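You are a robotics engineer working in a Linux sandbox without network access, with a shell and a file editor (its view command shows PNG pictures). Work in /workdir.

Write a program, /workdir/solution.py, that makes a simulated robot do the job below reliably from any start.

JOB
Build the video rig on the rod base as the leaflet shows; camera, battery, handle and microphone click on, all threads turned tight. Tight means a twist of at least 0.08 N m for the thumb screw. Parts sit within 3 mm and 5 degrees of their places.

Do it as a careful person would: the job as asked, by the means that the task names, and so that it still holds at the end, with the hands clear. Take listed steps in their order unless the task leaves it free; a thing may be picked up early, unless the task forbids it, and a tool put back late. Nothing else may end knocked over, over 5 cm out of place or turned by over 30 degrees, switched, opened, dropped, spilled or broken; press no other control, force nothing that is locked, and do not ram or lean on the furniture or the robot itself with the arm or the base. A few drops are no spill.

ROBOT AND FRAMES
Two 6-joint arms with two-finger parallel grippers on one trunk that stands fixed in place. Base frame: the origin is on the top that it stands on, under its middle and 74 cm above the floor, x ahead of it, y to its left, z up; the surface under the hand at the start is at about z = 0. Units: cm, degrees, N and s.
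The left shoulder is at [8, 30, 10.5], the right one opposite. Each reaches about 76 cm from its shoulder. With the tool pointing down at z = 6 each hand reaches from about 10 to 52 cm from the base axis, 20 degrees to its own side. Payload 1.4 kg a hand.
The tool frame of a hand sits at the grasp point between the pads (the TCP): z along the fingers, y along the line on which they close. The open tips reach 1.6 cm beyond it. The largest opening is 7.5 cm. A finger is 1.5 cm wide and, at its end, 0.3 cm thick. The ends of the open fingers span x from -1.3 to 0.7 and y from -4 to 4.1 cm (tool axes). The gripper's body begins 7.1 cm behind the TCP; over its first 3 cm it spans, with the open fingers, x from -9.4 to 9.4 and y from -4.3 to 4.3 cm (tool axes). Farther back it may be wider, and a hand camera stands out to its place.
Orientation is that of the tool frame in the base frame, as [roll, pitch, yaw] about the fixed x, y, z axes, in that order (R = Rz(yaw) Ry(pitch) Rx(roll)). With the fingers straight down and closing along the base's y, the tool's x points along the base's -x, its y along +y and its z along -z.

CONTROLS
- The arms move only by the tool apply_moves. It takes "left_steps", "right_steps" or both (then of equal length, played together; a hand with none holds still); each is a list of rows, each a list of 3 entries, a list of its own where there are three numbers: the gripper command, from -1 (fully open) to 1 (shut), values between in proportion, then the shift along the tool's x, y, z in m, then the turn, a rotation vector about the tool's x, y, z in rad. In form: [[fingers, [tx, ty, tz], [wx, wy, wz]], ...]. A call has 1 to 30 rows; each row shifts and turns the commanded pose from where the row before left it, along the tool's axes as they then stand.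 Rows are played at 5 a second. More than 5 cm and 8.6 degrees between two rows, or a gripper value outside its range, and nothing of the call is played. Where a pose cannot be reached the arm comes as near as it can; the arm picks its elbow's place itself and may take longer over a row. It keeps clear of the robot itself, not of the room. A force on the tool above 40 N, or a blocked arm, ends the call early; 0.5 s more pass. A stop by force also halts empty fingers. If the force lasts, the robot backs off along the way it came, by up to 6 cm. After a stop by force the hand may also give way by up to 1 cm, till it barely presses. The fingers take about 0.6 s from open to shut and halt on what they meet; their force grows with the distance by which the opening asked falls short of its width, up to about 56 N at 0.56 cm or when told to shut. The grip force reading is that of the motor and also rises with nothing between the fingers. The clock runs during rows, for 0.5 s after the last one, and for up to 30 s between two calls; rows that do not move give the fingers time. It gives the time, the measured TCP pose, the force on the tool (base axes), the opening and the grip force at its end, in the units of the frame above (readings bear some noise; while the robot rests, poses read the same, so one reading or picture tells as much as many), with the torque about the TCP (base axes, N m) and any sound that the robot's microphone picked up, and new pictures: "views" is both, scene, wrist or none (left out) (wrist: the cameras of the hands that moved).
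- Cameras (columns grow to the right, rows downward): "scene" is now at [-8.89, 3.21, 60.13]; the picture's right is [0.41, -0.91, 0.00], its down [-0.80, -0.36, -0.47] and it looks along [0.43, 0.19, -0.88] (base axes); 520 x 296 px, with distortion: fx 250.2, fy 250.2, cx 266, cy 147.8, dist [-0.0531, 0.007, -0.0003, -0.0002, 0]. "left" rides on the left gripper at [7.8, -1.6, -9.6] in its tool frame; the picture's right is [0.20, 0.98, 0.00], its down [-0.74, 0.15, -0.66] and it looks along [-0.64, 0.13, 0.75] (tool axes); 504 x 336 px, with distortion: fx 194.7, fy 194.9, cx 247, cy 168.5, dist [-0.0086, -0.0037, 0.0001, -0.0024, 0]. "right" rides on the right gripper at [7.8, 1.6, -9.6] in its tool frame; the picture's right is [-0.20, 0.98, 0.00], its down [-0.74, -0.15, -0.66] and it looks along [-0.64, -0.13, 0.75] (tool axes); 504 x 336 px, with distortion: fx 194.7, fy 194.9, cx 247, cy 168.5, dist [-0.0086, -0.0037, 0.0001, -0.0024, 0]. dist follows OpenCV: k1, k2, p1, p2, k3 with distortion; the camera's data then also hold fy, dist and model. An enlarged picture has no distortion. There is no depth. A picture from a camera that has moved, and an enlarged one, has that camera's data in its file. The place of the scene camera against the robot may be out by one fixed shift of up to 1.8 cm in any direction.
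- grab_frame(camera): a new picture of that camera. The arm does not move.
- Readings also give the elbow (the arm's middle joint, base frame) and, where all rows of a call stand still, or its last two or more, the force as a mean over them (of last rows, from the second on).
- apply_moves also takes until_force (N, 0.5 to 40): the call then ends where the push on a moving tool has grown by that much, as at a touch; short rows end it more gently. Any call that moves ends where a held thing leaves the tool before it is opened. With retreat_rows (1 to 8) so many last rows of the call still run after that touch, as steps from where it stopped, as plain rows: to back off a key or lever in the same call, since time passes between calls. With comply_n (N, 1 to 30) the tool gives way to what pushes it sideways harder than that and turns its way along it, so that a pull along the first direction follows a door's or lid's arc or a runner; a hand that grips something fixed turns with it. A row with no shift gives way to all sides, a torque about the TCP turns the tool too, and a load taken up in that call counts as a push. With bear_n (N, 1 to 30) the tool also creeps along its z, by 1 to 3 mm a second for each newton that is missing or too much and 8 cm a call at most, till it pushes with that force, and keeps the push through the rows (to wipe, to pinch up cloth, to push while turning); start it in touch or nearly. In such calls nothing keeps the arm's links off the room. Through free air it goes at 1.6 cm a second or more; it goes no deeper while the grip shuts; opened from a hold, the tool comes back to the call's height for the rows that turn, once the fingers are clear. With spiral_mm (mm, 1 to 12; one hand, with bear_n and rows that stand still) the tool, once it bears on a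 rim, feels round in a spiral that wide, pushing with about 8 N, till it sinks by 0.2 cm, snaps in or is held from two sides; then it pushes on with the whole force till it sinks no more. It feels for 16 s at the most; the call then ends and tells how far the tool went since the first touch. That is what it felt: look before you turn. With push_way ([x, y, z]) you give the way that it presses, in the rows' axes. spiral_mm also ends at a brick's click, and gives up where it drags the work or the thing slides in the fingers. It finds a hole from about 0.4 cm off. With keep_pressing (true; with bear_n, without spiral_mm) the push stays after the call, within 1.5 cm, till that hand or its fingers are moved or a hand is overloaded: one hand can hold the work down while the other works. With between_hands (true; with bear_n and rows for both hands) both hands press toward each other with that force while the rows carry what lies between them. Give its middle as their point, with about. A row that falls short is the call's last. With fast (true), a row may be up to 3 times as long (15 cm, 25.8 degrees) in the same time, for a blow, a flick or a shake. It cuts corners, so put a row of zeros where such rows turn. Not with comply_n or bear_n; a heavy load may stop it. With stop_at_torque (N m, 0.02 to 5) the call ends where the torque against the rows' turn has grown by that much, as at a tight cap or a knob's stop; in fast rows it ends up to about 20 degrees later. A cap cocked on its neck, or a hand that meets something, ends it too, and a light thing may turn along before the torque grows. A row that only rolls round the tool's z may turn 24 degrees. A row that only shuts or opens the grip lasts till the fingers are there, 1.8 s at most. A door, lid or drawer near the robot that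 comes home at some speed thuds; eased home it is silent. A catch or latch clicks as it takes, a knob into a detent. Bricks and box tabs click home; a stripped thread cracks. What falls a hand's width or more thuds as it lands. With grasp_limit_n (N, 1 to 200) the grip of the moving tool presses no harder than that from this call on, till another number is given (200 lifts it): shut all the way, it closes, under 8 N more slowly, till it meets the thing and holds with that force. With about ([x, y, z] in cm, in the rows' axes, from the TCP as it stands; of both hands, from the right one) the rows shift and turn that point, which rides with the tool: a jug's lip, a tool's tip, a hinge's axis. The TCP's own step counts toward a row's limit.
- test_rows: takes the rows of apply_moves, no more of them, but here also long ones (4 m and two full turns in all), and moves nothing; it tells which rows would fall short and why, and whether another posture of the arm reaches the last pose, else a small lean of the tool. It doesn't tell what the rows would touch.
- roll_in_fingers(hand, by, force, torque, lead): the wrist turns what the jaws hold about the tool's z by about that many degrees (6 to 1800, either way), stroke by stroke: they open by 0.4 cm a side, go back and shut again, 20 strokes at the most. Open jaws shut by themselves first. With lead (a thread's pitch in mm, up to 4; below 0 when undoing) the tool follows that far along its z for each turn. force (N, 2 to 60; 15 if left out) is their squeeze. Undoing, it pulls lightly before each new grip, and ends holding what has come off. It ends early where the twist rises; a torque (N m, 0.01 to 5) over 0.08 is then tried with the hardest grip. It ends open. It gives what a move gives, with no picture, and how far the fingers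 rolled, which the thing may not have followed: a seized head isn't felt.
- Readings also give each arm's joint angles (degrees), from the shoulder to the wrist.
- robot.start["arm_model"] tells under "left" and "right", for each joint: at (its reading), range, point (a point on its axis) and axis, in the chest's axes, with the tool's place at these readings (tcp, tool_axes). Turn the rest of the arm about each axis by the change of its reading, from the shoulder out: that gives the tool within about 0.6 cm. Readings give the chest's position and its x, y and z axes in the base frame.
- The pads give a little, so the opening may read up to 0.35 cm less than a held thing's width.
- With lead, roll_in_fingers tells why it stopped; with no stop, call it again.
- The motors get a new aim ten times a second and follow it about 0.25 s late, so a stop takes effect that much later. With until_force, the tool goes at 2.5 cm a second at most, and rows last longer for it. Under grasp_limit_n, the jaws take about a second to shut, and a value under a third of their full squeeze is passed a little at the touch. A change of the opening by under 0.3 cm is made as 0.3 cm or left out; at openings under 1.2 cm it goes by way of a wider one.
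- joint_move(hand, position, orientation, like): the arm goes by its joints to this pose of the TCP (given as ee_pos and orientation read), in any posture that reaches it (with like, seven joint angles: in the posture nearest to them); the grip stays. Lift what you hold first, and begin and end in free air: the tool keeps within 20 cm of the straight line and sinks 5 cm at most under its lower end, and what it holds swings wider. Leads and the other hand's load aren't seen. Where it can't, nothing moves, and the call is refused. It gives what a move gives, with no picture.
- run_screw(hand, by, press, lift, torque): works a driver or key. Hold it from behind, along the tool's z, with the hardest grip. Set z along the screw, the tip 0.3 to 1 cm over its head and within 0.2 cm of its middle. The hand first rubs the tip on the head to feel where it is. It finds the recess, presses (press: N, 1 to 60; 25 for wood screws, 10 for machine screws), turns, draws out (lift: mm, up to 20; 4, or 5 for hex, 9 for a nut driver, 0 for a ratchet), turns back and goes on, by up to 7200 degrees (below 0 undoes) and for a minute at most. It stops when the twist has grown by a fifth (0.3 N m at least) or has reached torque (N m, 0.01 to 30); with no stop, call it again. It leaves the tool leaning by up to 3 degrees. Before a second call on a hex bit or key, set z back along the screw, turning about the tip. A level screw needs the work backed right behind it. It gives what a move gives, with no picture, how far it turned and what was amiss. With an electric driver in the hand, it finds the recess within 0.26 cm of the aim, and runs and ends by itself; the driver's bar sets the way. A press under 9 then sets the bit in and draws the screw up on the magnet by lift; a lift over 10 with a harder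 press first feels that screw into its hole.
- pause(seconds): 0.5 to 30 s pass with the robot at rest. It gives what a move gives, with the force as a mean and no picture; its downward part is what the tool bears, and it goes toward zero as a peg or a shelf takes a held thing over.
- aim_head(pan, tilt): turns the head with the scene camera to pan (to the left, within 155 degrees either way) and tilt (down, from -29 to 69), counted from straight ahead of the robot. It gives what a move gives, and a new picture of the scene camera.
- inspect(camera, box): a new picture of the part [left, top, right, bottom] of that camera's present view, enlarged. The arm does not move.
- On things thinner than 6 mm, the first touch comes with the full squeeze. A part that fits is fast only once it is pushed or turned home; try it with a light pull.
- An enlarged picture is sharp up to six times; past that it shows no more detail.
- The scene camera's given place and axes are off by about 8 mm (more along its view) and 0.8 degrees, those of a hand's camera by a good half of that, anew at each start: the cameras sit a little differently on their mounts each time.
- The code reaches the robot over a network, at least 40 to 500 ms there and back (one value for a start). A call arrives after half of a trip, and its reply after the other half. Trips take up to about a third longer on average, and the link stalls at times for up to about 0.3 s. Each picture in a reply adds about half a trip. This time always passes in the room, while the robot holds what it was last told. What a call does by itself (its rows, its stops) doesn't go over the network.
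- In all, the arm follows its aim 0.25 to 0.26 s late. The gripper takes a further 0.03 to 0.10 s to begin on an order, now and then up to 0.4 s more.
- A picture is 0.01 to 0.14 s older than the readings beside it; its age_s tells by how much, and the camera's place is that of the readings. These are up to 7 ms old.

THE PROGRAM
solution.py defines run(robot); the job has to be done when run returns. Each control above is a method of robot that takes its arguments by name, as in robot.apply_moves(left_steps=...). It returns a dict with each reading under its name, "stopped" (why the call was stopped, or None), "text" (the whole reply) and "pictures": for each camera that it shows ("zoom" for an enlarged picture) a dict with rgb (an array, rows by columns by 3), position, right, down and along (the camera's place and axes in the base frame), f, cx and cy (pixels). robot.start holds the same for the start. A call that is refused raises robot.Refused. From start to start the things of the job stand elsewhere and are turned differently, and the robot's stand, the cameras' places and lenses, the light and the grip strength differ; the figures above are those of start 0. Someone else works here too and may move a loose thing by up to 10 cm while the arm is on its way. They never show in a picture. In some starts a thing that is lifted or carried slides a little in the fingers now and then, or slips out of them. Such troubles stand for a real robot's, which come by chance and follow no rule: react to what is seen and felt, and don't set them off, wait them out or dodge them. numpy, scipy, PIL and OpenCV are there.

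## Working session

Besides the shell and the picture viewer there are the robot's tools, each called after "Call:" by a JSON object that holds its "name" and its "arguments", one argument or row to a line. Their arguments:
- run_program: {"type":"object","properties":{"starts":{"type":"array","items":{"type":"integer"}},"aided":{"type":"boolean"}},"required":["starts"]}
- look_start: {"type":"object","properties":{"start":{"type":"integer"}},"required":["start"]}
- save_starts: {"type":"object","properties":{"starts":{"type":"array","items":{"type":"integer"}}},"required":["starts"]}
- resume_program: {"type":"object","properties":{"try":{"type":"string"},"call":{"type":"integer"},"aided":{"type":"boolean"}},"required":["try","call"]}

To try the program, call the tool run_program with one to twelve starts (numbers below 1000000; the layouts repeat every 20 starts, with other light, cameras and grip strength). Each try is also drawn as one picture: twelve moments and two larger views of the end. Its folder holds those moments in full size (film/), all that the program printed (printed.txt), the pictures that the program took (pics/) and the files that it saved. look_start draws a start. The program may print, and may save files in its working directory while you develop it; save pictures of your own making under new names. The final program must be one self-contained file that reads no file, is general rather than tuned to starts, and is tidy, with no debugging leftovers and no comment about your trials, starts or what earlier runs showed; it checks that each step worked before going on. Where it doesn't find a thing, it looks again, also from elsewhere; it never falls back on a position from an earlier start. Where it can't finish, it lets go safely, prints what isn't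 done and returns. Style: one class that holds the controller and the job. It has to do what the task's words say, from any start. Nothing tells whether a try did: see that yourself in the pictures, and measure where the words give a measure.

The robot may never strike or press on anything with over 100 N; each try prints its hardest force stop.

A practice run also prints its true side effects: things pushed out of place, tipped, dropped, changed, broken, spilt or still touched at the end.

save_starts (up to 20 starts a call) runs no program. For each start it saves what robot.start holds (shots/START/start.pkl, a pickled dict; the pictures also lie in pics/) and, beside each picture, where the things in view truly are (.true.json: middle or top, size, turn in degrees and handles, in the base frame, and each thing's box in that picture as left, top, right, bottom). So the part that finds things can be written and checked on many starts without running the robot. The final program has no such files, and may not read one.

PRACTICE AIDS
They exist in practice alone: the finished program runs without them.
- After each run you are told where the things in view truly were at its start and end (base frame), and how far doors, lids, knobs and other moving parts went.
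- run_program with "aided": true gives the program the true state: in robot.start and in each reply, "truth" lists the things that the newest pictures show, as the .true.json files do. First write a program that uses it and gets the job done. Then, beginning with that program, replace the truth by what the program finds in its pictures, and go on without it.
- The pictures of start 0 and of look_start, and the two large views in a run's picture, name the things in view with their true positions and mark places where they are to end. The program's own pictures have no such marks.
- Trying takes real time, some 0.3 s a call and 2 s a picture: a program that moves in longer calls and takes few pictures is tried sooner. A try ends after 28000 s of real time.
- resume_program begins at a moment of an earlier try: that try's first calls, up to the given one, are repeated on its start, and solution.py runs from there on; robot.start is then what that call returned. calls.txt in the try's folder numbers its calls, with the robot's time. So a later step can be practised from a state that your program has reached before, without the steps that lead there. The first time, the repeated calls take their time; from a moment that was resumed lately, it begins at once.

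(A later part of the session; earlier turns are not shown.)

View /workdir/runs/066_start108/film.png

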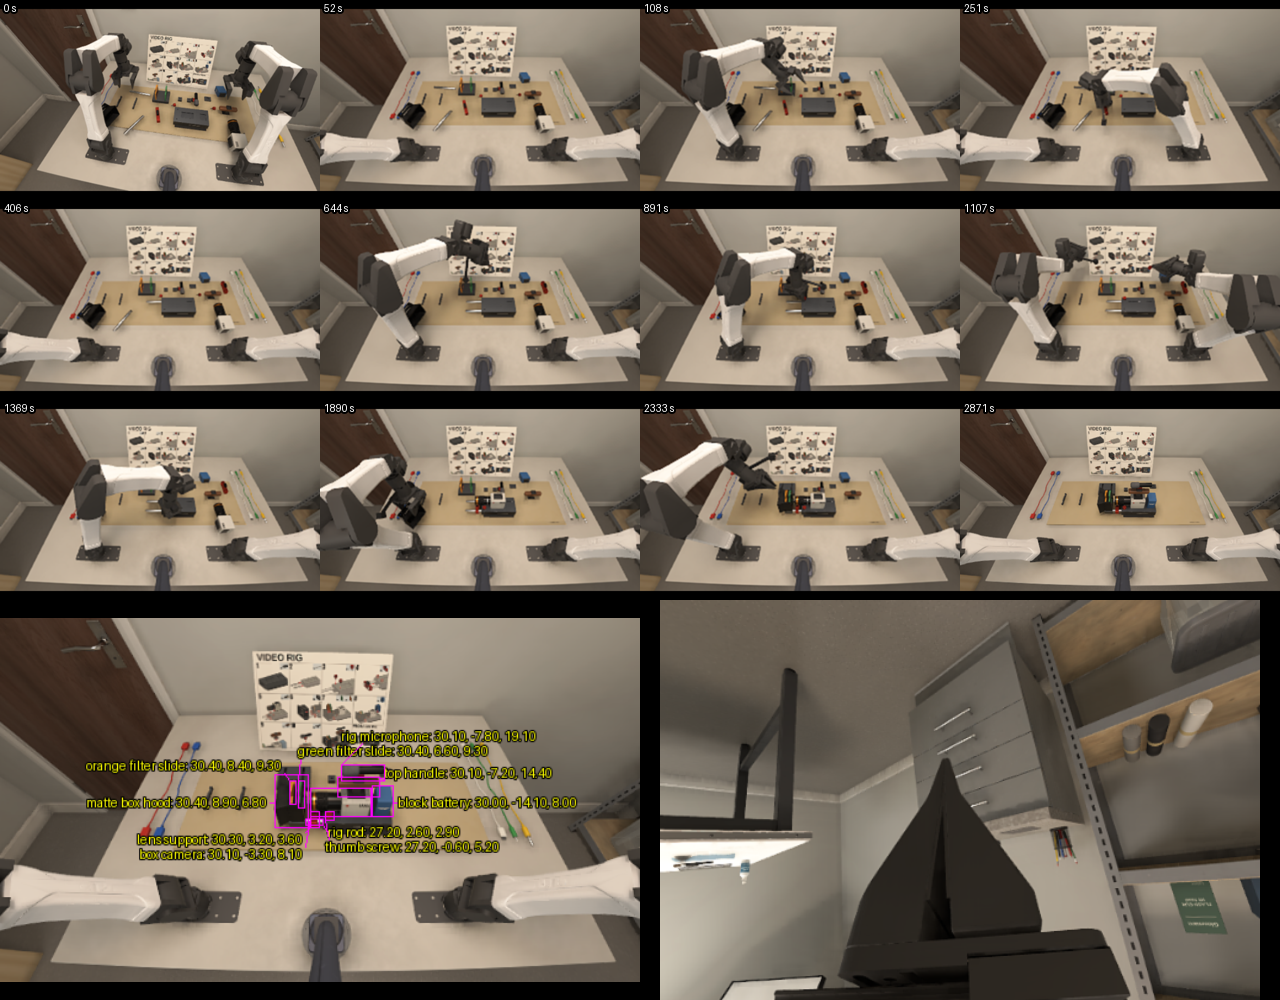

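View /workdir/runs/066_start112/film.png

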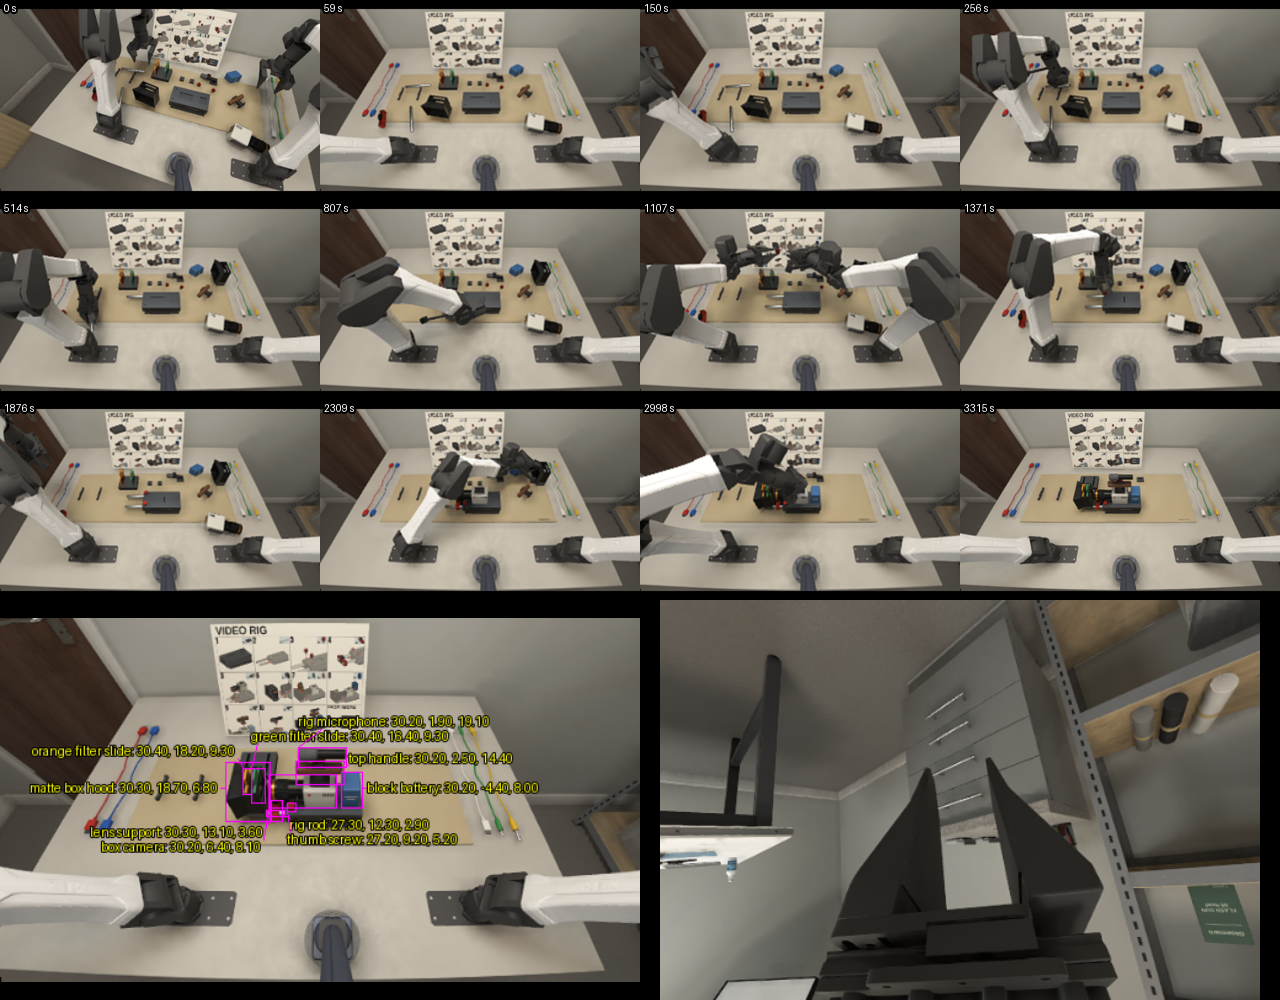

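```bash
cd /workdir; python3 - <<'EOF'
import numpy as np
# nominal middles relative to the base centre
N=dict(rodN=(-3,10.5,2.9),rodF=(3,10.5,2.9),sup=(0,11.4,3.6),hood=(0,16.85,6.8),org=(0,16.35,9.3),grn=(0,14.55,9.3),scrN=(-3,7.4,5.2),scrF=(3,7.4,5.2),cam=(0,4.7,8.1),bat=(0,-6.1,8.0),han=(0,.8,14.4),mic=(0,.2,19.1))
E={
100:dict(rodF=(28,17.5),rodN=(22,17.5),sup=(25,18.4),hood=(25.1,23.8),org=(25.1,23.3),grn=(25.1,21.6),scrN=(22,14.4),cam=(25,11.7),bat=(25,.9),han=(25,7.8),mic=(25,7.2)),
101:dict(rodN=(27,17.5),sup=(30,18.4),hood=(30,23.9),org=(30.1,23.5),grn=(30.1,21.6),scrF=(32.9,14.4),scrN=(26.9,14.4),cam=(29.9,11.7),bat=(30,.9),han=(30,7.8),mic=(30,7.2)),
103:dict(rodF=(33.1,2.5),rodN=(27,2.5),sup=(30,3.4),hood=(30.1,8.9),org=(30.2,8.4),grn=(30.1,6.6),scrN=(27,-.6),cam=(30,-3.3),bat=(30,-14.1),han=(30,-7.2),mic=(30,-7.8)),
104:dict(rodN=(27,12.5),sup=(30,13.4),hood=(30.1,18.9),org=(30.1,18.4),grn=(30.1,16.7),scrN=(27,9.4),cam=(30,6.7),bat=(30,-4.1),han=(30,2.8),mic=(30,2.2)),
106:dict(rodF=(33,2.5),rodN=(27,2.5),sup=(30,3.4),hood=(30.1,8.9),org=(30,8.3),grn=(30.1,6.5),scrN=(27,-.6),cam=(30,-3.3),bat=(30,-14.1),han=(30,-7.2),mic=(30,-7.8)),
108:dict(rodN=(27.2,2.6),rodF=(33.3,2.5),sup=(30.3,3.2),hood=(30.4,8.9),org=(30.4,8.4),grn=(30.4,6.6),scrN=(27.2,-.6),cam=(30.1,-3.3),bat=(30,-14.1),han=(30.1,-7.2),mic=(30.1,-7.8)),
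109:dict(rodF=(33,2.5),rodN=(27,2.5),sup=(30,3.3),hood=(30,8.8),org=(30,8.3),grn=(30,6.5),scrN=(27,-.7),cam=(30,-3.4),bat=(30,-14.2),han=(30,-7.3),mic=(30,-7.9)),
110:dict(rodF=(33.1,-7.5),rodN=(27.1,-7.5),sup=(30.1,-6.6),hood=(30.1,-1.1),org=(30.2,-1.6),grn=(30.1,-3.3),scrN=(27,-10.6),scrF=(33,-10.7),cam=(30,-13.3),bat=(30,-24.1),han=(30,-17.2),mic=(30,-17.8)),
111:dict(rodF=(33.1,2.5),rodN=(27.1,2.5),sup=(30.1,3.5),hood=(30.1,8.9),org=(30.2,8.3),grn=(30.2,6.6),scrN=(27.1,-.6),cam=(30,-3.3),bat=(30,-14.1),han=(30,-7.2),mic=(30,-7.8)),
112:dict(rodN=(27.3,12.3),sup=(30.3,13.1),hood=(30.3,18.7),org=(30.4,18.2),grn=(30.4,16.4),scrN=(27.2,9.2),cam=(30.2,6.4),bat=(30.2,-4.4),han=(30.2,2.5),mic=(30.2,1.9)),
114:dict(rodF=(33.1,-17.5),rodN=(27,-17.5),sup=(30,-16.6),hood=(30.1,-11.1),org=(30.1,-11.5),grn=(30.1,-13.3),scrN=(27.1,-20.6),cam=(30,-23.3),bat=(30,-34.1),han=(30,-27.2),mic=(30,-27.8)),
118:dict(rodN=(27,-7.5),rodF=(33.1,-7.5),sup=(30.1,-6.8),hood=(30.1,-1.2),org=(30.1,-1.6),grn=(30.1,-3.4),scrN=(27,-10.6),scrF=(33,-10.7),cam=(30,-13.4),bat=(30,-24.2),han=(30,-17.3),mic=(30,-17.9))}
for s,e in E.items():
    ref=[k for k in e if k in('cam','bat','scrN','scrF','han')]
    a=np.array([complex(*N[k][:2]) for k in ref]);b=np.array([complex(*e[k]) for k in ref])
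    r=np.sum((b-b.mean())*np.conj(a-a.mean()));r/=abs(r);t=b.mean()-r*a.mean()
    off={k:abs(complex(*e[k])-(r*complex(*N[k][:2])+t)) for k in e};k=max(off,key=off.get)
    print(s,'base %.2f %.2f yaw %.1f'%(t.real,t.imag,np.degrees(np.angle(r))),'worst',k,'%.2f cm'%off[k])
EOF
for d in runs/066_*; do echo $d $(grep -c roll_in_fingers $d/calls.txt); done; grep -n -A14 "def clicked" solution.py; grep -n -B16 -A3 "self.tight.add\|self.tight.append" solution.py; grep -n "heard" solution.py
```

```text
100 base 25.00 7.00 yaw -0.0 worst grn 0.11 cm
101 base 29.96 7.00 yaw 0.4 worst org 0.30 cm
103 base 30.00 -8.00 yaw -0.0 worst org 0.21 cm
104 base 30.00 2.00 yaw -0.0 worst grn 0.18 cm
106 base 30.00 -8.00 yaw -0.0 worst hood 0.11 cm
108 base 30.08 -8.01 yaw -0.7 worst sup 0.21 cm
109 base 30.00 -8.10 yaw 0.0 worst rodF 0.10 cm
110 base 29.99 -18.02 yaw -0.1 worst grn 0.19 cm
111 base 30.02 -8.00 yaw -0.3 worst grn 0.12 cm
112 base 30.20 1.72 yaw -0.1 worst grn 0.22 cm
114 base 30.02 -28.00 yaw -0.3 worst grn 0.15 cm
118 base 29.99 -18.08 yaw -0.1 worst grn 0.15 cm
runs/066_start100 3
runs/066_start101 2
runs/066_start103 3
runs/066_start104 2
runs/066_start106 3
runs/066_start108 2
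runs/066_start109 2
runs/066_start110 2
runs/066_start111 2
runs/066_start112 4
runs/066_start114 3
runs/066_start118 3
2276:    def clicked(self, name):
2277-        """Whether as many snaps have been heard as there are parts that click on, up to this one."""
2278-        return self.snaps > list(PRESS_POINTS).index(name)
2279-
2280-    def click(self, name, tried):
2281-        """Press a part straight down with the fingertips, harder and harder, till it is heard to snap."""
2282-        hand, tool = self.pressing_pose(name, carry(self.pose(name), np.array([PRESS_POINTS[name]]))[0], tried)
2283-        tried.append(hand)
2284-        held_at = inverse(self.pose(name)) @ tool
2285-        self.travel(hand, self.joints_for(hand, shifted(tool, 2.5 * Z)))
2286-        self.set_fingers(hand, 0, grasp_limit_n=200)
2287-        self.review(name, hand)
2288-        tool = self.pose(name) @ held_at
2289-        self.settle(hand, shifted(tool, 0.6 * Z), 0.1, FINGERTIP[None], Z)
2290-        self.shake(hand, self.line(hand, shifted(tool, -0.8 * Z), 0.3), 1.4, 5)
2222-            spans = [span for span in np.split(free, np.flatnonzero(np.diff(free) > 1) + 1) if len(span) > 3]
2223-            if not spans:
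2224-                raise RuntimeError(f"no room to turn the {name}")
2225-            span = min(spans, key=lambda span: np.abs(postures[span, 5] - self.joints(hand)[5]).min())[:30]
2226-            self.wind(hand, postures, span[0])
2227-            self.set_fingers(hand, 0, grasp_limit_n=20)
2228-            path = self.joints_for(hand, shifted(turns[span], middle - np.outer(np.linspace(0.1, 0.25, len(span)), Z)), 4)
2229-            rows = self.rows(hand, path, np.sign(np.gradient(path, axis=0)) * FRICTION_LAG)
2230-            resisted = self.play({hand: rows}, stop_at_torque=0.1) or self.lag(hand)[5] > np.radians(1)
2231-            if stroke == 0:
2232-                self.add(name, "base", shifted(place.offset, (middle - seat - 1.85) * Z), looseness(kind, np.eye(4), 0.05, 2))
2233-            self.set_fingers(hand, 3.0)
2234-            self.doubt(name, 0.1, 2.5)
2235-            if not self.regard(name, hand):
2236-                raise RuntimeError(f"the {name} is not in its hole")
2237-            if self.gap(name, place) < (0.15 if resisted else 0) and self.tighten(hand, postures, span[len(span) // 3]):
2238:                return self.tight.add(name)
2239-        raise RuntimeError(f"the {name} did not come tight")
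2240-
2241-    def wind(self, hand, postures, index):
1138:        self.snaps += str(reply.get("heard")).count("snap") - str(reply.get("heard")).count("pop")
2277:        """Whether as many snaps have been heard as there are parts that click on, up to this one."""
2281:        """Press a part straight down with the fingertips, harder and harder, till it is heard to snap."""
```

Call:
{"name": "run_program", "arguments": {
  "starts": [122,125,127,133,135,136,137,139,141,148,150,158],
  "aided": false
}}

```text
start 122: the program ran to its end; ended at 3071 s after 1116 calls; force stops 0; side effects: none; picture: runs/067_start122/film.png
truly, at the start (base frame, cm): rig rod middle [22.6, 32.5, 1.5], turned -17.0 degrees; rig rod middle [44.7, 42.6, 1.5], turned -47.0 degrees; lens support middle [22.4, 22.6, 2.8], turned -24.0 degrees; matte box hood middle [24.3, 51.6, 6.1], turned -47.0 degrees; orange filter slide middle [43.0, 27.8, 5.8], turned -90.0 degrees; green filter slide middle [43.0, 22.2, 5.8], turned -90.0 degrees; thumb screw middle [50.7, 4.2, 1.8], turned -70.0 degrees; thumb screw middle [36.9, 25.9, 1.8], turned -1.0 degrees; box camera middle [22.3, -21.2, 3.6], turned -54.0 degrees; block battery middle [52.1, -15.6, 2.6], turned 0.0 degrees; top handle middle [43.4, -19.0, 2.1], turned -39.0 degrees; rig microphone middle [49.0, -6.0, 2.2], turned 6.0 degrees; white lead middle [42.0, -33.0, 0.3]; green lead middle [42.0, -36.5, 0.3]; yellow lead middle [42.0, -40.0, 0.3]; video rig work board middle [35.5, 13.5, 1.5], turned -90.0 degrees
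truly, at the end (base frame, cm): rig rod middle [26.9, 17.5, 2.9], turned -90.0 degrees; lens support middle [30.0, 18.3, 3.6], turned -90.0 degrees; matte box hood middle [30.0, 23.9, 6.8], turned -90.0 degrees; orange filter slide middle [29.9, 23.5, 9.3], turned -90.0 degrees; green filter slide middle [29.9, 21.7, 9.3], turned -90.0 degrees; thumb screw middle [26.9, 14.4, 5.2], turned -117.0 degrees; box camera middle [29.9, 11.7, 8.1], turned -90.0 degrees; block battery middle [30.0, 0.9, 8.0], turned -90.0 degrees; top handle middle [30.0, 7.8, 14.4], turned -89.0 degrees; rig microphone middle [30.0, 7.2, 19.1], turned -89.0 degrees
The rig is built.

start 125: the program ran to its end; ended at 2646 s after 997 calls; force stops 0; side effects: none; picture: runs/067_start125/film.png
truly, at the start (base frame, cm): rig rod middle [22.6, 33.3, 1.5], turned -141.0 degrees; rig rod middle [46.4, 55.6, 1.5], turned -164.0 degrees; lens support middle [24.4, 23.4, 2.8], turned 89.0 degrees; matte box hood middle [22.9, 54.4, 6.1], turned 61.0 degrees; orange filter slide middle [43.0, 32.8, 5.8], turned -90.0 degrees; green filter slide middle [43.0, 27.2, 5.8], turned -90.0 degrees; thumb screw middle [48.0, 20.9, 1.8], turned -170.0 degrees; thumb screw middle [39.3, 8.7, 1.8], turned -90.0 degrees; box camera middle [12.7, -12.1, 2.8], turned 71.0 degrees; block battery middle [43.5, -16.0, 2.8], turned 179.0 degrees; top handle middle [37.0, -8.0, 3.8], turned -90.0 degrees; rig microphone middle [40.0, 15.9, 2.0], turned -108.0 degrees; white lead middle [42.0, -28.0, 0.3]; green lead middle [42.0, -31.5, 0.3]; yellow lead middle [42.0, -35.0, 0.3]; video rig work board middle [35.5, 18.5, 1.5], turned -90.0 degrees
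truly, at the end (base frame, cm): rig rod middle [33.0, 22.5, 2.9], turned -91.0 degrees; rig rod middle [27.0, 22.5, 2.9], turned 89.0 degrees; lens support middle [30.0, 23.3, 3.6], turned 90.0 degrees; matte box hood middle [30.1, 28.9, 6.8], turned -90.0 degrees; orange filter slide middle [30.2, 28.3, 9.3], turned -90.0 degrees; green filter slide middle [30.1, 26.6, 9.3], turned -90.0 degrees; thumb screw middle [27.0, 19.4, 5.2], turned 161.0 degrees; box camera middle [30.0, 16.7, 8.1], turned -90.0 degrees; block battery middle [30.0, 5.9, 8.0], turned -90.0 degrees; top handle middle [30.0, 12.8, 14.4], turned -91.0 degrees; rig microphone middle [30.0, 12.2, 19.1], turned -91.0 degrees; red plug middle [25.0, 70.0, 0.6], turned -90.0 degrees; blue plug middle [25.0, 66.0, 0.6], turned -90.0 degrees
The rig is built.

start 127: the program ran to its end; ended at 3148 s after 1215 calls; force stops 0; side effects: none; picture: runs/067_start127/film.png
truly, at the start (base frame, cm): rig rod middle [23.1, 26.0, 1.5], turned 24.0 degrees; rig rod middle [46.3, 15.4, 1.5], turned -62.0 degrees; lens support middle [28.1, 4.6, 2.8], turned -113.0 degrees; matte box hood middle [22.1, 12.5, 6.1], turned 101.0 degrees; orange filter slide middle [43.0, 2.8, 5.8], turned -90.0 degrees; green filter slide middle [43.0, -2.8, 5.8], turned -90.0 degrees; thumb screw middle [55.5, -1.6, 0.9], turned -178.0 degrees; thumb screw middle [50.1, -14.5, 1.8], turned -100.0 degrees; box camera middle [17.9, -43.2, 3.1], turned 144.0 degrees; block battery middle [44.8, -53.2, 2.8], turned -91.0 degrees; top handle middle [41.0, -41.9, 2.1], turned 38.0 degrees; rig microphone middle [45.3, -32.1, 2.3], turned -23.0 degrees; blue lead middle [42.0, 36.0, 0.3]; red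 lead middle [42.0, 40.0, 0.3]; rod base middle [30.0, -18.0, 2.8], turned -90.0 degrees; blue plug middle [25.0, 36.0, 0.6], turned -90.0 degrees
truly, at the end (base frame, cm): rig rod middle [33.1, -7.5, 2.9], turned -90.0 degrees; rig rod middle [27.1, -7.5, 2.9], turned -90.0 degrees; lens support middle [30.1, -6.7, 3.6], turned -90.0 degrees; matte box hood middle [30.1, -1.1, 6.8], turned -90.0 degrees; orange filter slide middle [30.2, -1.6, 9.3], turned -90.0 degrees; green filter slide middle [30.1, -3.4, 9.3], turned -90.0 degrees; thumb screw middle [27.0, -10.6, 5.2], turned -65.0 degrees; thumb screw middle [33.0, -10.7, 5.2], turned -32.0 degrees; box camera middle [30.0, -13.3, 8.1], turned -90.0 degrees; block battery middle [30.0, -24.1, 8.0], turned -90.0 degrees; top handle middle [30.0, -17.2, 14.4], turned -90.0 degrees; rig microphone middle [30.0, -17.8, 19.1], turned -89.0 degrees
The rig is built.

start 133: the program ran to its end; ended at 2754 s after 1075 calls; force stops 0; side effects: none; picture: runs/067_start133/film.png
truly, at the start (base frame, cm): rig rod middle [33.6, 40.0, 2.3], turned -90.0 degrees; rig rod middle [44.3, 46.9, 1.5], turned 180.0 degrees; lens support middle [28.5, 21.7, 2.8], turned -125.0 degrees; matte box hood middle [22.0, 43.1, 6.1], turned -104.0 degrees; orange filter slide middle [43.0, 22.8, 5.8], turned -90.0 degrees; green filter slide middle [43.0, 17.2, 5.8], turned -90.0 degrees; thumb screw middle [44.0, 0.8, 1.7], turned -87.0 degrees; thumb screw middle [36.0, 23.3, 1.8], turned 151.0 degrees; box camera middle [22.9, -20.6, 3.6], turned 175.0 degrees; block battery middle [45.1, -24.7, 2.8], turned -167.0 degrees; top handle middle [36.3, -33.9, 1.9], turned -12.0 degrees;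 rig microphone middle [45.5, -12.6, 2.3], turned -29.0 degrees; white lead middle [42.0, -38.0, 0.3]; green lead middle [42.0, -41.5, 0.3]; yellow lead middle [42.0, -45.0, 0.3]; white plug middle [25.0, -38.0, 0.6], turned -90.0 degrees
truly, at the end (base frame, cm): rig rod middle [27.0, 12.5, 2.9], turned 89.0 degrees; lens support middle [30.1, 13.3, 3.6], turned -90.0 degrees; matte box hood middle [30.1, 18.9, 6.8], turned -90.0 degrees; orange filter slide middle [30.1, 18.3, 9.3], turned -90.0 degrees; green filter slide middle [30.1, 16.6, 9.3], turned -90.0 degrees; thumb screw middle [27.0, 9.4, 5.2], turned -115.0 degrees; box camera middle [30.0, 6.7, 8.1], turned -90.0 degrees; block battery middle [30.0, -4.1, 8.0], turned -90.0 degrees; top handle middle [30.0, 2.8, 14.4], turned -90.0 degrees; rig microphone middle [30.0, 2.2, 19.1], turned -89.0 degrees
Trouble: a move was stopped: stopped in row 13 (left hand): the held thing left the tool; the commanded pose is now the measured one.
The rig is built.

start 135: the program ran to its end; ended at 2596 s after 1044 calls; force stops 0; side effects: none; picture: runs/067_start135/film.png
truly, at the start (base frame, cm): rig rod middle [25.8, 12.2, 1.5], turned 157.0 degrees; rig rod middle [43.8, 34.3, 1.5], turned -14.0 degrees; lens support middle [27.5, 30.4, 2.8], turned -85.0 degrees; matte box hood middle [31.7, 44.0, 6.1], turned -72.0 degrees; orange filter slide middle [43.0, 17.8, 5.8], turned -90.0 degrees; green filter slide middle [43.0, 12.2, 5.8], turned -90.0 degrees; thumb screw middle [42.0, 22.2, 1.8], turned 157.0 degrees; thumb screw middle [46.2, -4.5, 1.8], turned -163.0 degrees; box camera middle [24.6, -31.6, 3.6], turned -128.0 degrees; block battery middle [46.4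, -32.9, 2.8], turned -168.0 degrees; top handle middle [40.1, -23.8, 2.1], turned -13.0 degrees; rig microphone middle [50.0, -10.3, 2.0], turned 90.0 degrees; white lead middle [42.0, -43.0, 0.3]; green lead middle [42.0, -46.5, 0.3]; yellow lead middle [42.0, -50.0, 0.3]; blue lead middle [42.0, 51.0, 0.3]
truly, at the end (base frame, cm): rig rod middle [27.0, 7.5, 2.9], turned 90.0 degrees; rig rod middle [33.0, 7.5, 2.9], turned -91.0 degrees; lens support middle [30.0, 8.3, 3.6], turned -90.0 degrees; matte box hood middle [30.1, 13.9, 6.8], turned -90.0 degrees; orange filter slide middle [30.1, 13.3, 9.3], turned -90.0 degrees; green filter slide middle [30.1, 11.5, 9.3], turned -90.0 degrees; thumb screw middle [27.0, 4.4, 5.2], turned -26.0 degrees; box camera middle [30.0, 1.7, 8.1], turned -90.0 degrees; block battery middle [30.0, -9.1, 8.0], turned -90.0 degrees; top handle middle [30.0, -2.2, 14.4], turned -91.0 degrees; rig microphone middle [30.0, -2.8, 19.1], turned -90.0 degrees
The rig is built.

start 136: the program ran to its end; ended at 2593 s after 1022 calls; force stops 0; side effects: none; picture: runs/067_start136/film.png
truly, at the start (base frame, cm): rig rod middle [27.3, 27.1, 1.5], turned -146.0 degrees; rig rod middle [42.6, 34.9, 1.6], turned 38.0 degrees; matte box hood middle [24.0, 53.5, 6.1], turned -133.0 degrees; orange filter slide middle [43.0, 27.8, 5.8], turned -90.0 degrees; green filter slide middle [43.0, 22.2, 5.8], turned -90.0 degrees; thumb screw middle [46.3, 4.3, 1.8], turned -163.0 degrees; thumb screw middle [50.1, 15.5, 1.8], turned -164.0 degrees; box camera middle [26.9, -22.2, 3.6], turned -120.0 degrees; block battery middle [37.4, -26.3, 2.8], turned -100.0 degrees; top handle middle [44.7, -18.0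, 2.1], turned 96.0 degrees; rig microphone middle [43.0, -5.7, 2.3], turned -77.0 degrees; white lead middle [42.0, -33.0, 0.3]; green lead middle [42.0, -36.5, 0.3]; yellow lead middle [42.0, -40.0, 0.3]; video rig work board middle [35.5, 13.5, 1.5], turned -90.0 degrees; white plug middle [25.0, -33.0, 0.6], turned -90.0 degrees
truly, at the end (base frame, cm): rig rod middle [27.0, 17.5, 2.9], turned 90.0 degrees; lens support middle [30.0, 18.4, 3.6], turned -90.0 degrees; matte box hood middle [30.1, 23.9, 6.8], turned -90.0 degrees; orange filter slide middle [30.2, 23.4, 9.3], turned -90.0 degrees; green filter slide middle [30.2, 21.5, 9.3], turned -90.0 degrees; thumb screw middle [33.0, 14.4, 5.2], turned 37.0 degrees; thumb screw middle [27.0, 14.4, 5.2], turned -106.0 degrees; box camera middle [30.0, 11.7, 8.1], turned -90.0 degrees; block battery middle [30.0, 0.9, 8.0], turned -90.0 degrees; top handle middle [30.0, 7.8, 14.4], turned -90.0 degrees; rig microphone middle [30.0, 7.2, 19.1], turned -90.0 degrees
The rig is built.

start 137: the program ran to its end; ended at 2755 s after 1060 calls; force stops 0; side effects: none; picture: runs/067_start137/film.png
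truly, at the start (base frame, cm): rig rod middle [28.6, 24.8, 1.6], turned -35.0 degrees; rig rod middle [44.7, 26.9, 1.5], turned -72.0 degrees; lens support middle [29.2, 18.1, 2.8], turned 154.0 degrees; matte box hood middle [25.5, 38.4, 6.1], turned -90.0 degrees; orange filter slide middle [43.0, 17.8, 5.8], turned -90.0 degrees; green filter slide middle [43.0, 12.2, 5.8], turned -90.0 degrees; thumb screw middle [47.9, -14.3, 2.0], turned -19.0 degrees; thumb screw middle [45.7, 7.0, 1.8], turned 120.0 degrees; box camera middle [21.7, -28.7, 3.6], turned -146.0 degrees; block battery middle [47.6, -33.5, 2.8], turned -107.0 degrees; top handle middle [51.1, -22.9, 2.0], turned -90.0 degrees; rig microphone middle [48.6, -2.4, 2.0], turned 85.0 degrees; white lead middle [42.0, -43.0, 0.3]; green lead middle [42.0, -46.5, 0.3]; yellow lead middle [42.0, -50.0, 0.3]; blue lead middle [42.0, 51.0, 0.3]
truly, at the end (base frame, cm): rig rod middle [33.0, 7.5, 2.9], turned -90.0 degrees; rig rod middle [27.0, 7.5, 2.9], turned -90.0 degrees; lens support middle [30.0, 8.3, 3.6], turned -90.0 degrees; matte box hood middle [30.0, 13.9, 6.8], turned -90.0 degrees; orange filter slide middle [30.1, 13.3, 9.3], turned -90.0 degrees; green filter slide middle [30.1, 11.5, 9.3], turned -90.0 degrees; thumb screw middle [27.0, 4.4, 5.2], turned 19.0 degrees; box camera middle [30.0, 1.7, 8.1], turned -90.0 degrees; block battery middle [30.0, -9.1, 8.0], turned -90.0 degrees; top handle middle [30.0, -2.2, 14.4], turned -90.0 degrees; rig microphone middle [30.0, -2.8, 19.1], turned -89.0 degrees
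The rig is built.

start 139: the program ran to its end; ended at 2446 s after 975 calls; force stops 0; side effects: none; picture: runs/067_start139/film.png
truly, at the start (base frame, cm): rig rod middle [28.4, 41.3, 1.5], turned -90.0 degrees; rig rod middle [46.4, 44.6, 1.5], turned -29.0 degrees; lens support middle [25.1, 21.3, 2.8], turned 79.0 degrees; matte box hood middle [19.5, 41.9, 6.1], turned -36.0 degrees; orange filter slide middle [43.0, 22.8, 5.8], turned -90.0 degrees; green filter slide middle [43.0, 17.2, 5.8], turned -90.0 degrees; thumb screw middle [49.9, 8.5, 1.8], turned -86.0 degrees; thumb screw middle [39.5, 12.2, 1.8], turned -128.0 degrees; box camera middle [22.0, -21.7, 3.6], turned 114.0 degrees; block battery middle [37.0, -29.0, 4.6], turned -90.0 degrees; top handle middle [46.6, -29.0, 2.1], turned 66.0 degrees; rig microphone middle [41.0, -11.7, 2.0], turned -129.0 degrees; white lead middle [42.0, -38.0, 0.3]; green lead middle [42.0, -41.5, 0.3]; yellow lead middle [42.0, -45.0, 0.3]; white plug middle [25.0, -38.0, 0.6], turned -90.0 degrees
truly, at the end (base frame, cm): rig rod middle [27.0, 12.5, 2.9], turned 90.0 degrees; lens support middle [30.0, 13.4, 3.6], turned 90.0 degrees; matte box hood middle [30.1, 18.9, 6.8], turned -90.0 degrees; orange filter slide middle [30.1, 18.3, 9.3], turned -90.0 degrees; green filter slide middle [30.2, 16.5, 9.3], turned -90.0 degrees; thumb screw middle [27.0, 9.4, 5.2], turned 42.0 degrees; box camera middle [30.0, 6.7, 8.1], turned -90.0 degrees; block battery middle [30.0, -4.1, 8.0], turned -90.0 degrees; top handle middle [30.0, 2.8, 14.4], turned -89.0 degrees; rig microphone middle [30.0, 2.2, 19.1], turned -89.0 degrees
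Trouble: out of the right arm's reach.
The rig is built.

start 141: the program ran to its end; ended at 3098 s after 1089 calls; force stops 0; side effects: none; picture: runs/067_start141/film.png
truly, at the start (base frame, cm): rig rod middle [28.8, 34.5, 1.5], turned 21.0 degrees; rig rod middle [48.0, 36.4, 1.5], turned -78.0 degrees; lens support middle [24.9, 24.2, 2.8], turned 157.0 degrees; matte box hood middle [29.3, 51.0, 6.1], turned 143.0 degrees; orange filter slide middle [43.0, 27.8, 5.8], turned -90.0 degrees; green filter slide middle [43.0, 22.2, 5.8], turned -90.0 degrees; thumb screw middle [50.2, -0.8, 1.8], turned -68.0 degrees; thumb screw middle [50.4, 21.0, 1.8], turned -175.0 degrees; box camera middle [22.2, -15.5, 3.6], turned 165.0 degrees; block battery middle [47.5, -20.7, 2.8], turned -71.0 degrees; top handle middle [37.0, -13.0, 3.8], turned -90.0 degrees; rig microphone middle [41.7, 2.2, 2.0], turned 0.0 degrees; white lead middle [42.0, -33.0, 0.3]; green lead middle [42.0, -36.5, 0.3]; yellow lead middle [42.0, -40.0, 0.3]; video rig work board middle [35.5, 13.5, 1.5], turned -90.0 degrees
truly, at the end (base frame, cm): rig rod middle [27.0, 17.5, 2.9], turned 90.0 degrees; lens support middle [30.0, 18.4, 3.6], turned 90.0 degrees; matte box hood middle [30.1, 23.9, 6.8], turned -90.0 degrees; orange filter slide middle [30.2, 23.4, 9.3], turned -90.0 degrees; green filter slide middle [30.2, 21.5, 9.3], turned -90.0 degrees; thumb screw middle [27.0, 14.4, 5.2], turned -163.0 degrees; thumb screw middle [33.0, 14.4, 5.2], turned 55.0 degrees; box camera middle [30.0, 11.7, 8.1], turned -90.0 degrees; block battery middle [30.0, 0.9, 8.0], turned -90.0 degrees; top handle middle [30.0, 7.8, 14.4], turned -90.0 degrees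; rig microphone middle [30.0, 7.2, 19.1], turned -89.0 degrees
The rig is built.

start 148: the program ran to its end; ended at 2592 s after 1107 calls; force stops 0; side effects: none; picture: runs/067_start148/film.png
truly, at the start (base frame, cm): rig rod middle [22.1, 21.1, 1.5], turned 149.0 degrees; rig rod middle [44.3, 24.1, 1.5], turned 85.0 degrees; lens support middle [29.7, 9.9, 2.8], turned 105.0 degrees; matte box hood middle [22.4, 35.3, 6.1], turned 68.0 degrees; orange filter slide middle [43.0, 12.8, 5.8], turned -90.0 degrees; green filter slide middle [43.0, 7.2, 5.8], turned -90.0 degrees; thumb screw middle [38.7, -20.9, 1.8], turned -167.0 degrees; thumb screw middle [37.7, 2.1, 1.8], turned -153.0 degrees; box camera middle [22.8, -30.1, 3.6], turned -177.0 degrees; block battery middle [52.2, -26.8, 2.6], turned 0.0 degrees; top handle middle [37.0, -28.0, 3.8], turned -90.0 degrees; rig microphone middle [43.9, -10.4, 2.1], turned 1.0 degrees; blue lead middle [42.0, 46.0, 0.3]; white lead middle [42.0, -48.0, 0.3]; red lead middle [42.0, 50.0, 0.3]; green lead middle [42.0, -51.5, 0.3]
truly, at the end (base frame, cm): rig rod middle [27.0, 2.5, 2.9], turned 90.0 degrees; rig rod middle [33.0, 2.5, 2.9], turned 89.0 degrees; lens support middle [30.1, 3.3, 3.6], turned 90.0 degrees; matte box hood middle [30.1, 8.9, 6.8], turned -90.0 degrees; orange filter slide middle [30.1, 8.4, 9.3], turned -90.0 degrees; green filter slide middle [30.1, 6.5, 9.3], turned -90.0 degrees; thumb screw middle [27.0, -0.6, 5.2], turned 121.0 degrees; box camera middle [30.0, -3.3, 8.1], turned -90.0 degrees; block battery middle [30.0, -14.1, 8.0], turned -90.0 degrees; top handle middle [30.0, -7.2, 14.4], turned -90.0 degrees; rig microphone middle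 [30.0, -7.8, 19.1], turned -90.0 degrees
The rig is built.

start 150: the program ran to its end; ended at 3346 s after 1189 calls; force stops 2, the hardest at 40 N; side effects: none; picture: runs/067_start150/film.png
truly, at the start (base frame, cm): rig rod middle [33.6, 20.0, 2.3], turned -90.0 degrees; rig rod middle [46.3, 22.7, 1.5], turned -174.0 degrees; lens support middle [24.0, 27.9, 2.8], turned -103.0 degrees; matte box hood middle [22.9, 17.8, 6.1], turned 82.0 degrees; orange filter slide middle [43.0, 2.8, 5.8], turned -90.0 degrees; green filter slide middle [43.0, -2.8, 5.8], turned -90.0 degrees; thumb screw middle [49.4, 0.9, 1.8], turned -162.0 degrees; thumb screw middle [49.7, -14.5, 1.8], turned -163.0 degrees; box camera middle [20.8, -40.5, 3.6], turned 42.0 degrees; block battery middle [44.2, -41.5, 2.8], turned -178.0 degrees; top handle middle [42.7, -51.4, 2.1], turned -138.0 degrees; rig microphone middle [50.7, -33.0, 1.7], turned -87.0 degrees; blue lead middle [42.0, 36.0, 0.3]; red lead middle [42.0, 40.0, 0.3]; rod base middle [30.0, -18.0, 2.8], turned -90.0 degrees; blue plug middle [25.0, 36.0, 0.6], turned -90.0 degrees
truly, at the end (base frame, cm): rig rod middle [33.0, -7.5, 2.9], turned -90.0 degrees; rig rod middle [27.0, -7.5, 2.9], turned 90.0 degrees; lens support middle [30.0, -6.5, 3.6], turned 90.0 degrees; matte box hood middle [29.9, -1.1, 6.8], turned -89.0 degrees; orange filter slide middle [30.0, -1.5, 9.3], turned -89.0 degrees; green filter slide middle [30.0, -3.4, 9.3], turned -89.0 degrees; thumb screw middle [27.0, -10.6, 5.2], turned -71.0 degrees; thumb screw middle [33.0, -10.6, 5.2], turned -41.0 degrees; box camera middle [30.0, -13.3, 8.1], turned -90.0 degrees; block battery middle [30.0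, -24.1, 8.0], turned -90.0 degrees; top handle middle [30.0, -17.2, 14.4], turned -90.0 degrees; rig microphone middle [30.0, -17.8, 19.1], turned -90.0 degrees
truly, parts that move: door lever turns from 0 (shut) to 40 (open) degrees: -0 at the start, -0 to -0 on the way, -0 at the end
Trouble: a move was stopped: stopped in row 6 (right hand): the force on the tool passed its limit at 40 N (the readings are from after the stop); the commanded pose is now the measured one.
Trouble: a move was stopped: stopped in row 6 (right hand): the force on the tool passed its limit at 40 N (the readings are from after the stop); the commanded pose is now the measured one.
Trouble: a move was stopped: stopped in row 8 (right hand): the held thing left the tool; the commanded pose is now the measured one.
The rig is built.

start 158: the program ran to its end; ended at 3656 s after 1389 calls; force stops 0; side effects: none; picture: runs/067_start158/film.png
truly, at the start (base frame, cm): rig rod middle [27.2, 28.0, 1.5], turned -135.0 degrees; rig rod middle [40.3, 11.9, 1.5], turned 50.0 degrees; lens support middle [29.4, 1.0, 2.8], turned 140.0 degrees; matte box hood middle [21.0, 13.5, 6.1], turned -166.0 degrees; orange filter slide middle [43.0, 2.8, 5.8], turned -90.0 degrees; green filter slide middle [43.0, -2.8, 5.8], turned -90.0 degrees; thumb screw middle [40.1, -10.7, 1.8], turned -62.0 degrees; thumb screw middle [49.8, -10.2, 1.8], turned -109.0 degrees; box camera middle [22.5, -45.3, 3.6], turned -58.0 degrees; block battery middle [38.7, -49.0, 2.8], turned 176.0 degrees; top handle middle [45.1, -41.3, 2.1], turned -169.0 degrees; rig microphone middle [49.3, -31.7, 2.0], turned 2.0 degrees; blue lead middle [42.0, 36.0, 0.3]; red lead middle [42.0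, 40.0, 0.3]; rod base middle [30.0, -18.0, 2.8], turned -90.0 degrees; blue plug middle [25.0, 36.0, 0.6], turned -90.0 degrees
truly, at the end (base frame, cm): rig rod middle [27.0, -7.5, 2.9], turned -90.0 degrees; rig rod middle [33.1, -7.6, 2.9], turned -90.0 degrees; lens support middle [30.1, -6.6, 3.6], turned 89.0 degrees; matte box hood middle [30.1, -1.2, 6.8], turned -91.0 degrees; orange filter slide middle [30.1, -1.6, 9.3], turned -91.0 degrees; green filter slide middle [30.1, -3.4, 9.3], turned -91.0 degrees; thumb screw middle [27.0, -10.7, 5.2], turned -27.0 degrees; box camera middle [30.1, -13.4, 8.1], turned -91.0 degrees; block battery middle [30.0, -24.2, 8.0], turned -91.0 degrees; top handle middle [30.0, -17.3, 14.4], turned -91.0 degrees; rig microphone middle [30.0, -17.9, 19.1], turned -88.0 degrees
Trouble: the rod 2 is not where it was.
Trouble: the rod 1 did not stay where it was put.
Trouble: the fingers did not close on the thumb screw 1.
The rig is built.
```

```bash
cd /workdir; md5sum solution.py runs/066_start100/solution.py runs/067_start150/solution.py; python3 - <<'EOF'
import numpy as np
N=dict(rodN=(-3,10.5),rodF=(3,10.5),sup=(0,11.4),hood=(0,16.85),org=(0,16.35),grn=(0,14.55),scrN=(-3,7.4),scrF=(3,7.4),cam=(0,4.7),bat=(0,-6.1),han=(0,.8),mic=(0,.2))
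E={
122:dict(rodN=(26.9,17.5),sup=(30,18.3),hood=(30,23.9),org=(29.9,23.5),grn=(29.9,21.7),scrN=(26.9,14.4),cam=(29.9,11.7),bat=(30,.9),han=(30,7.8),mic=(30,7.2)),
125:dict(rodF=(33,22.5),rodN=(27,22.5),sup=(30,23.3),hood=(30.1,28.9),org=(30.2,28.3),grn=(30.1,26.6),scrN=(27,19.4),cam=(30,16.7),bat=(30,5.9),han=(30,12.8),mic=(30,12.2)),
127:dict(rodF=(33.1,-7.5),rodN=(27.1,-7.5),sup=(30.1,-6.7),hood=(30.1,-1.1),org=(30.2,-1.6),grn=(30.1,-3.4),scrN=(27,-10.6),scrF=(33,-10.7),cam=(30,-13.3),bat=(30,-24.1),han=(30,-17.2),mic=(30,-17.8)),
133:dict(rodN=(27,12.5),sup=(30.1,13.3),hood=(30.1,18.9),org=(30.1,18.3),grn=(30.1,16.6),scrN=(27,9.4),cam=(30,6.7),bat=(30,-4.1),han=(30,2.8),mic=(30,2.2)),
135:dict(rodN=(27,7.5),rodF=(33,7.5),sup=(30,8.3),hood=(30.1,13.9),org=(30.1,13.3),grn=(30.1,11.5),scrN=(27,4.4),cam=(30,1.7),bat=(30,-9.1),han=(30,-2.2),mic=(30,-2.8)),
136:dict(rodN=(27,17.5),sup=(30,18.4),hood=(30.1,23.9),org=(30.2,23.4),grn=(30.2,21.5),scrF=(33,14.4),scrN=(27,14.4),cam=(30,11.7),bat=(30,.9),han=(30,7.8),mic=(30,7.2)),
137:dict(rodF=(33,7.5),rodN=(27,7.5),sup=(30,8.3),hood=(30,13.9),org=(30.1,13.3),grn=(30.1,11.5),scrN=(27,4.4),cam=(30,1.7),bat=(30,-9.1),han=(30,-2.2),mic=(30,-2.8)),
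139:dict(rodN=(27,12.5),sup=(30,13.4),hood=(30.1,18.9),org=(30.1,18.3),grn=(30.2,16.5),scrN=(27,9.4),cam=(30,6.7),bat=(30,-4.1),han=(30,2.8),mic=(30,2.2)),
141:dict(rodN=(27,17.5),sup=(30,18.4),hood=(30.1,23.9),org=(30.2,23.4),grn=(30.2,21.5),scrN=(27,14.4),scrF=(33,14.4),cam=(30,11.7),bat=(30,.9),han=(30,7.8),mic=(30,7.2)),
148:dict(rodN=(27,2.5),rodF=(33,2.5),sup=(30.1,3.3),hood=(30.1,8.9),org=(30.1,8.4),grn=(30.1,6.5),scrN=(27,-.6),cam=(30,-3.3),bat=(30,-14.1),han=(30,-7.2),mic=(30,-7.8)),
150:dict(rodF=(33,-7.5),rodN=(27,-7.5),sup=(30,-6.5),hood=(29.9,-1.1),org=(30,-1.5),grn=(30,-3.4),scrN=(27,-10.6),scrF=(33,-10.6),cam=(30,-13.3),bat=(30,-24.1),han=(30,-17.2),mic=(30,-17.8)),
158:dict(rodN=(27,-7.5),rodF=(33.1,-7.6),sup=(30.1,-6.6),hood=(30.1,-1.2),org=(30.1,-1.6),grn=(30.1,-3.4),scrN=(27,-10.7),cam=(30.1,-13.4),bat=(30,-24.2),han=(30,-17.3),mic=(30,-17.9))}
for s,e in E.items():
    ref=[k for k in e if k in('cam','bat','scrN','scrF','han')]
    a=np.array([complex(*N[k]) for k in ref]);b=np.array([complex(*e[k]) for k in ref])
    r=np.sum((b-b.mean())*np.conj(a-a.mean()));r/=abs(r);t=b.mean()-r*a.mean()
    off={k:abs(complex(*e[k])-(r*complex(*N[k])+t)) for k in e};k=max(off,key=off.get)
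    print(s,'worst',k,'%.2f cm'%off[k])
EOF
cat runs/06[67]_*/printed.txt | sed -E 's/row [0-9]+ \([a-z]+ hand\)//' | cut -c1-90 | sort | uniq -c | sort -rn; grep -l "left the tool" runs/06[67]_*/printed.txt | wc -l; grep -L Trouble runs/06[67]_*/printed.txt | wc -l
```

```text
3b8ecf0121751e6b7cc98b70726ec061  solution.py
3b8ecf0121751e6b7cc98b70726ec061  runs/066_start100/solution.py
3b8ecf0121751e6b7cc98b70726ec061  runs/067_start150/solution.py
122 worst hood 0.18 cm
125 worst org 0.21 cm
127 worst org 0.19 cm
133 worst sup 0.14 cm
135 worst hood 0.11 cm
136 worst grn 0.21 cm
137 worst grn 0.11 cm
139 worst grn 0.21 cm
141 worst grn 0.21 cm
148 worst sup 0.14 cm
150 worst org 0.15 cm
158 worst grn 0.16 cm
     24 The rig is built.
      7 Trouble: a move was stopped: stopped in : the held thing left the tool; the commanded pose
      4 Trouble: the thumb screw 2 is not where it was.
      2 Trouble: the thumb screw 1 is not where it was.
      2 Trouble: the rod 2 is not where it was.
      2 Trouble: the rod 1 has turned in the fingers.
      2 Trouble: the rod 1 has toppled.
      2 Trouble: a move was stopped: stopped in : the force on the tool passed its limit at 40 N (
      1 Trouble: the rod 1 did not stay where it was put.
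      1 Trouble: the left hand has met something.
      1 Trouble: the hood is not where it was.
      1 Trouble: the fingers did not close on the thumb screw 2.
      1 Trouble: the fingers did not close on the thumb screw 1.
      1 Trouble: the battery is not where it was.
      1 Trouble: out of the right arm's reach.
7
9
```

View /workdir/runs/067_start150/film.png

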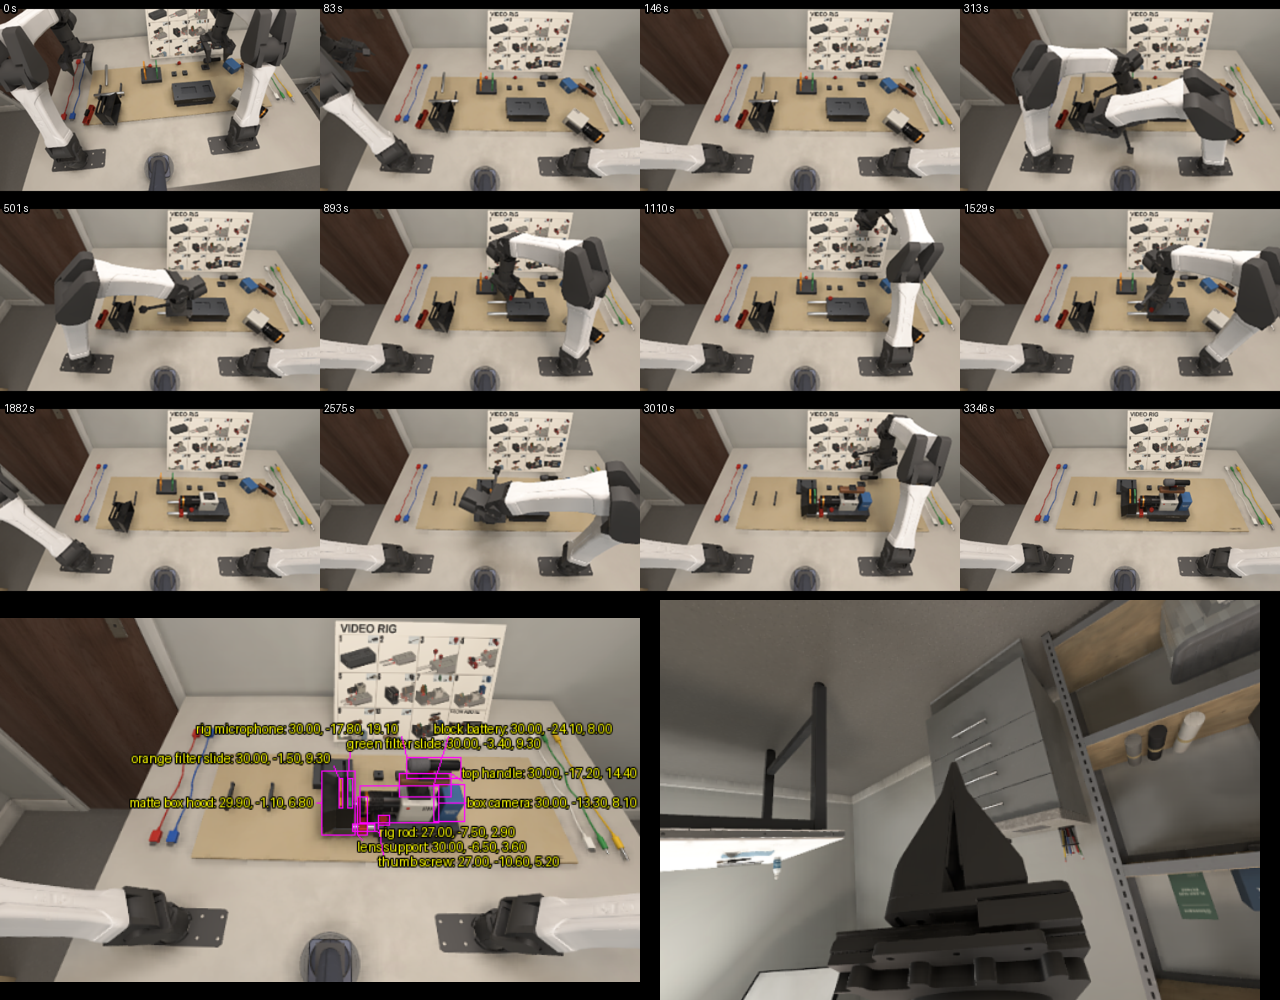

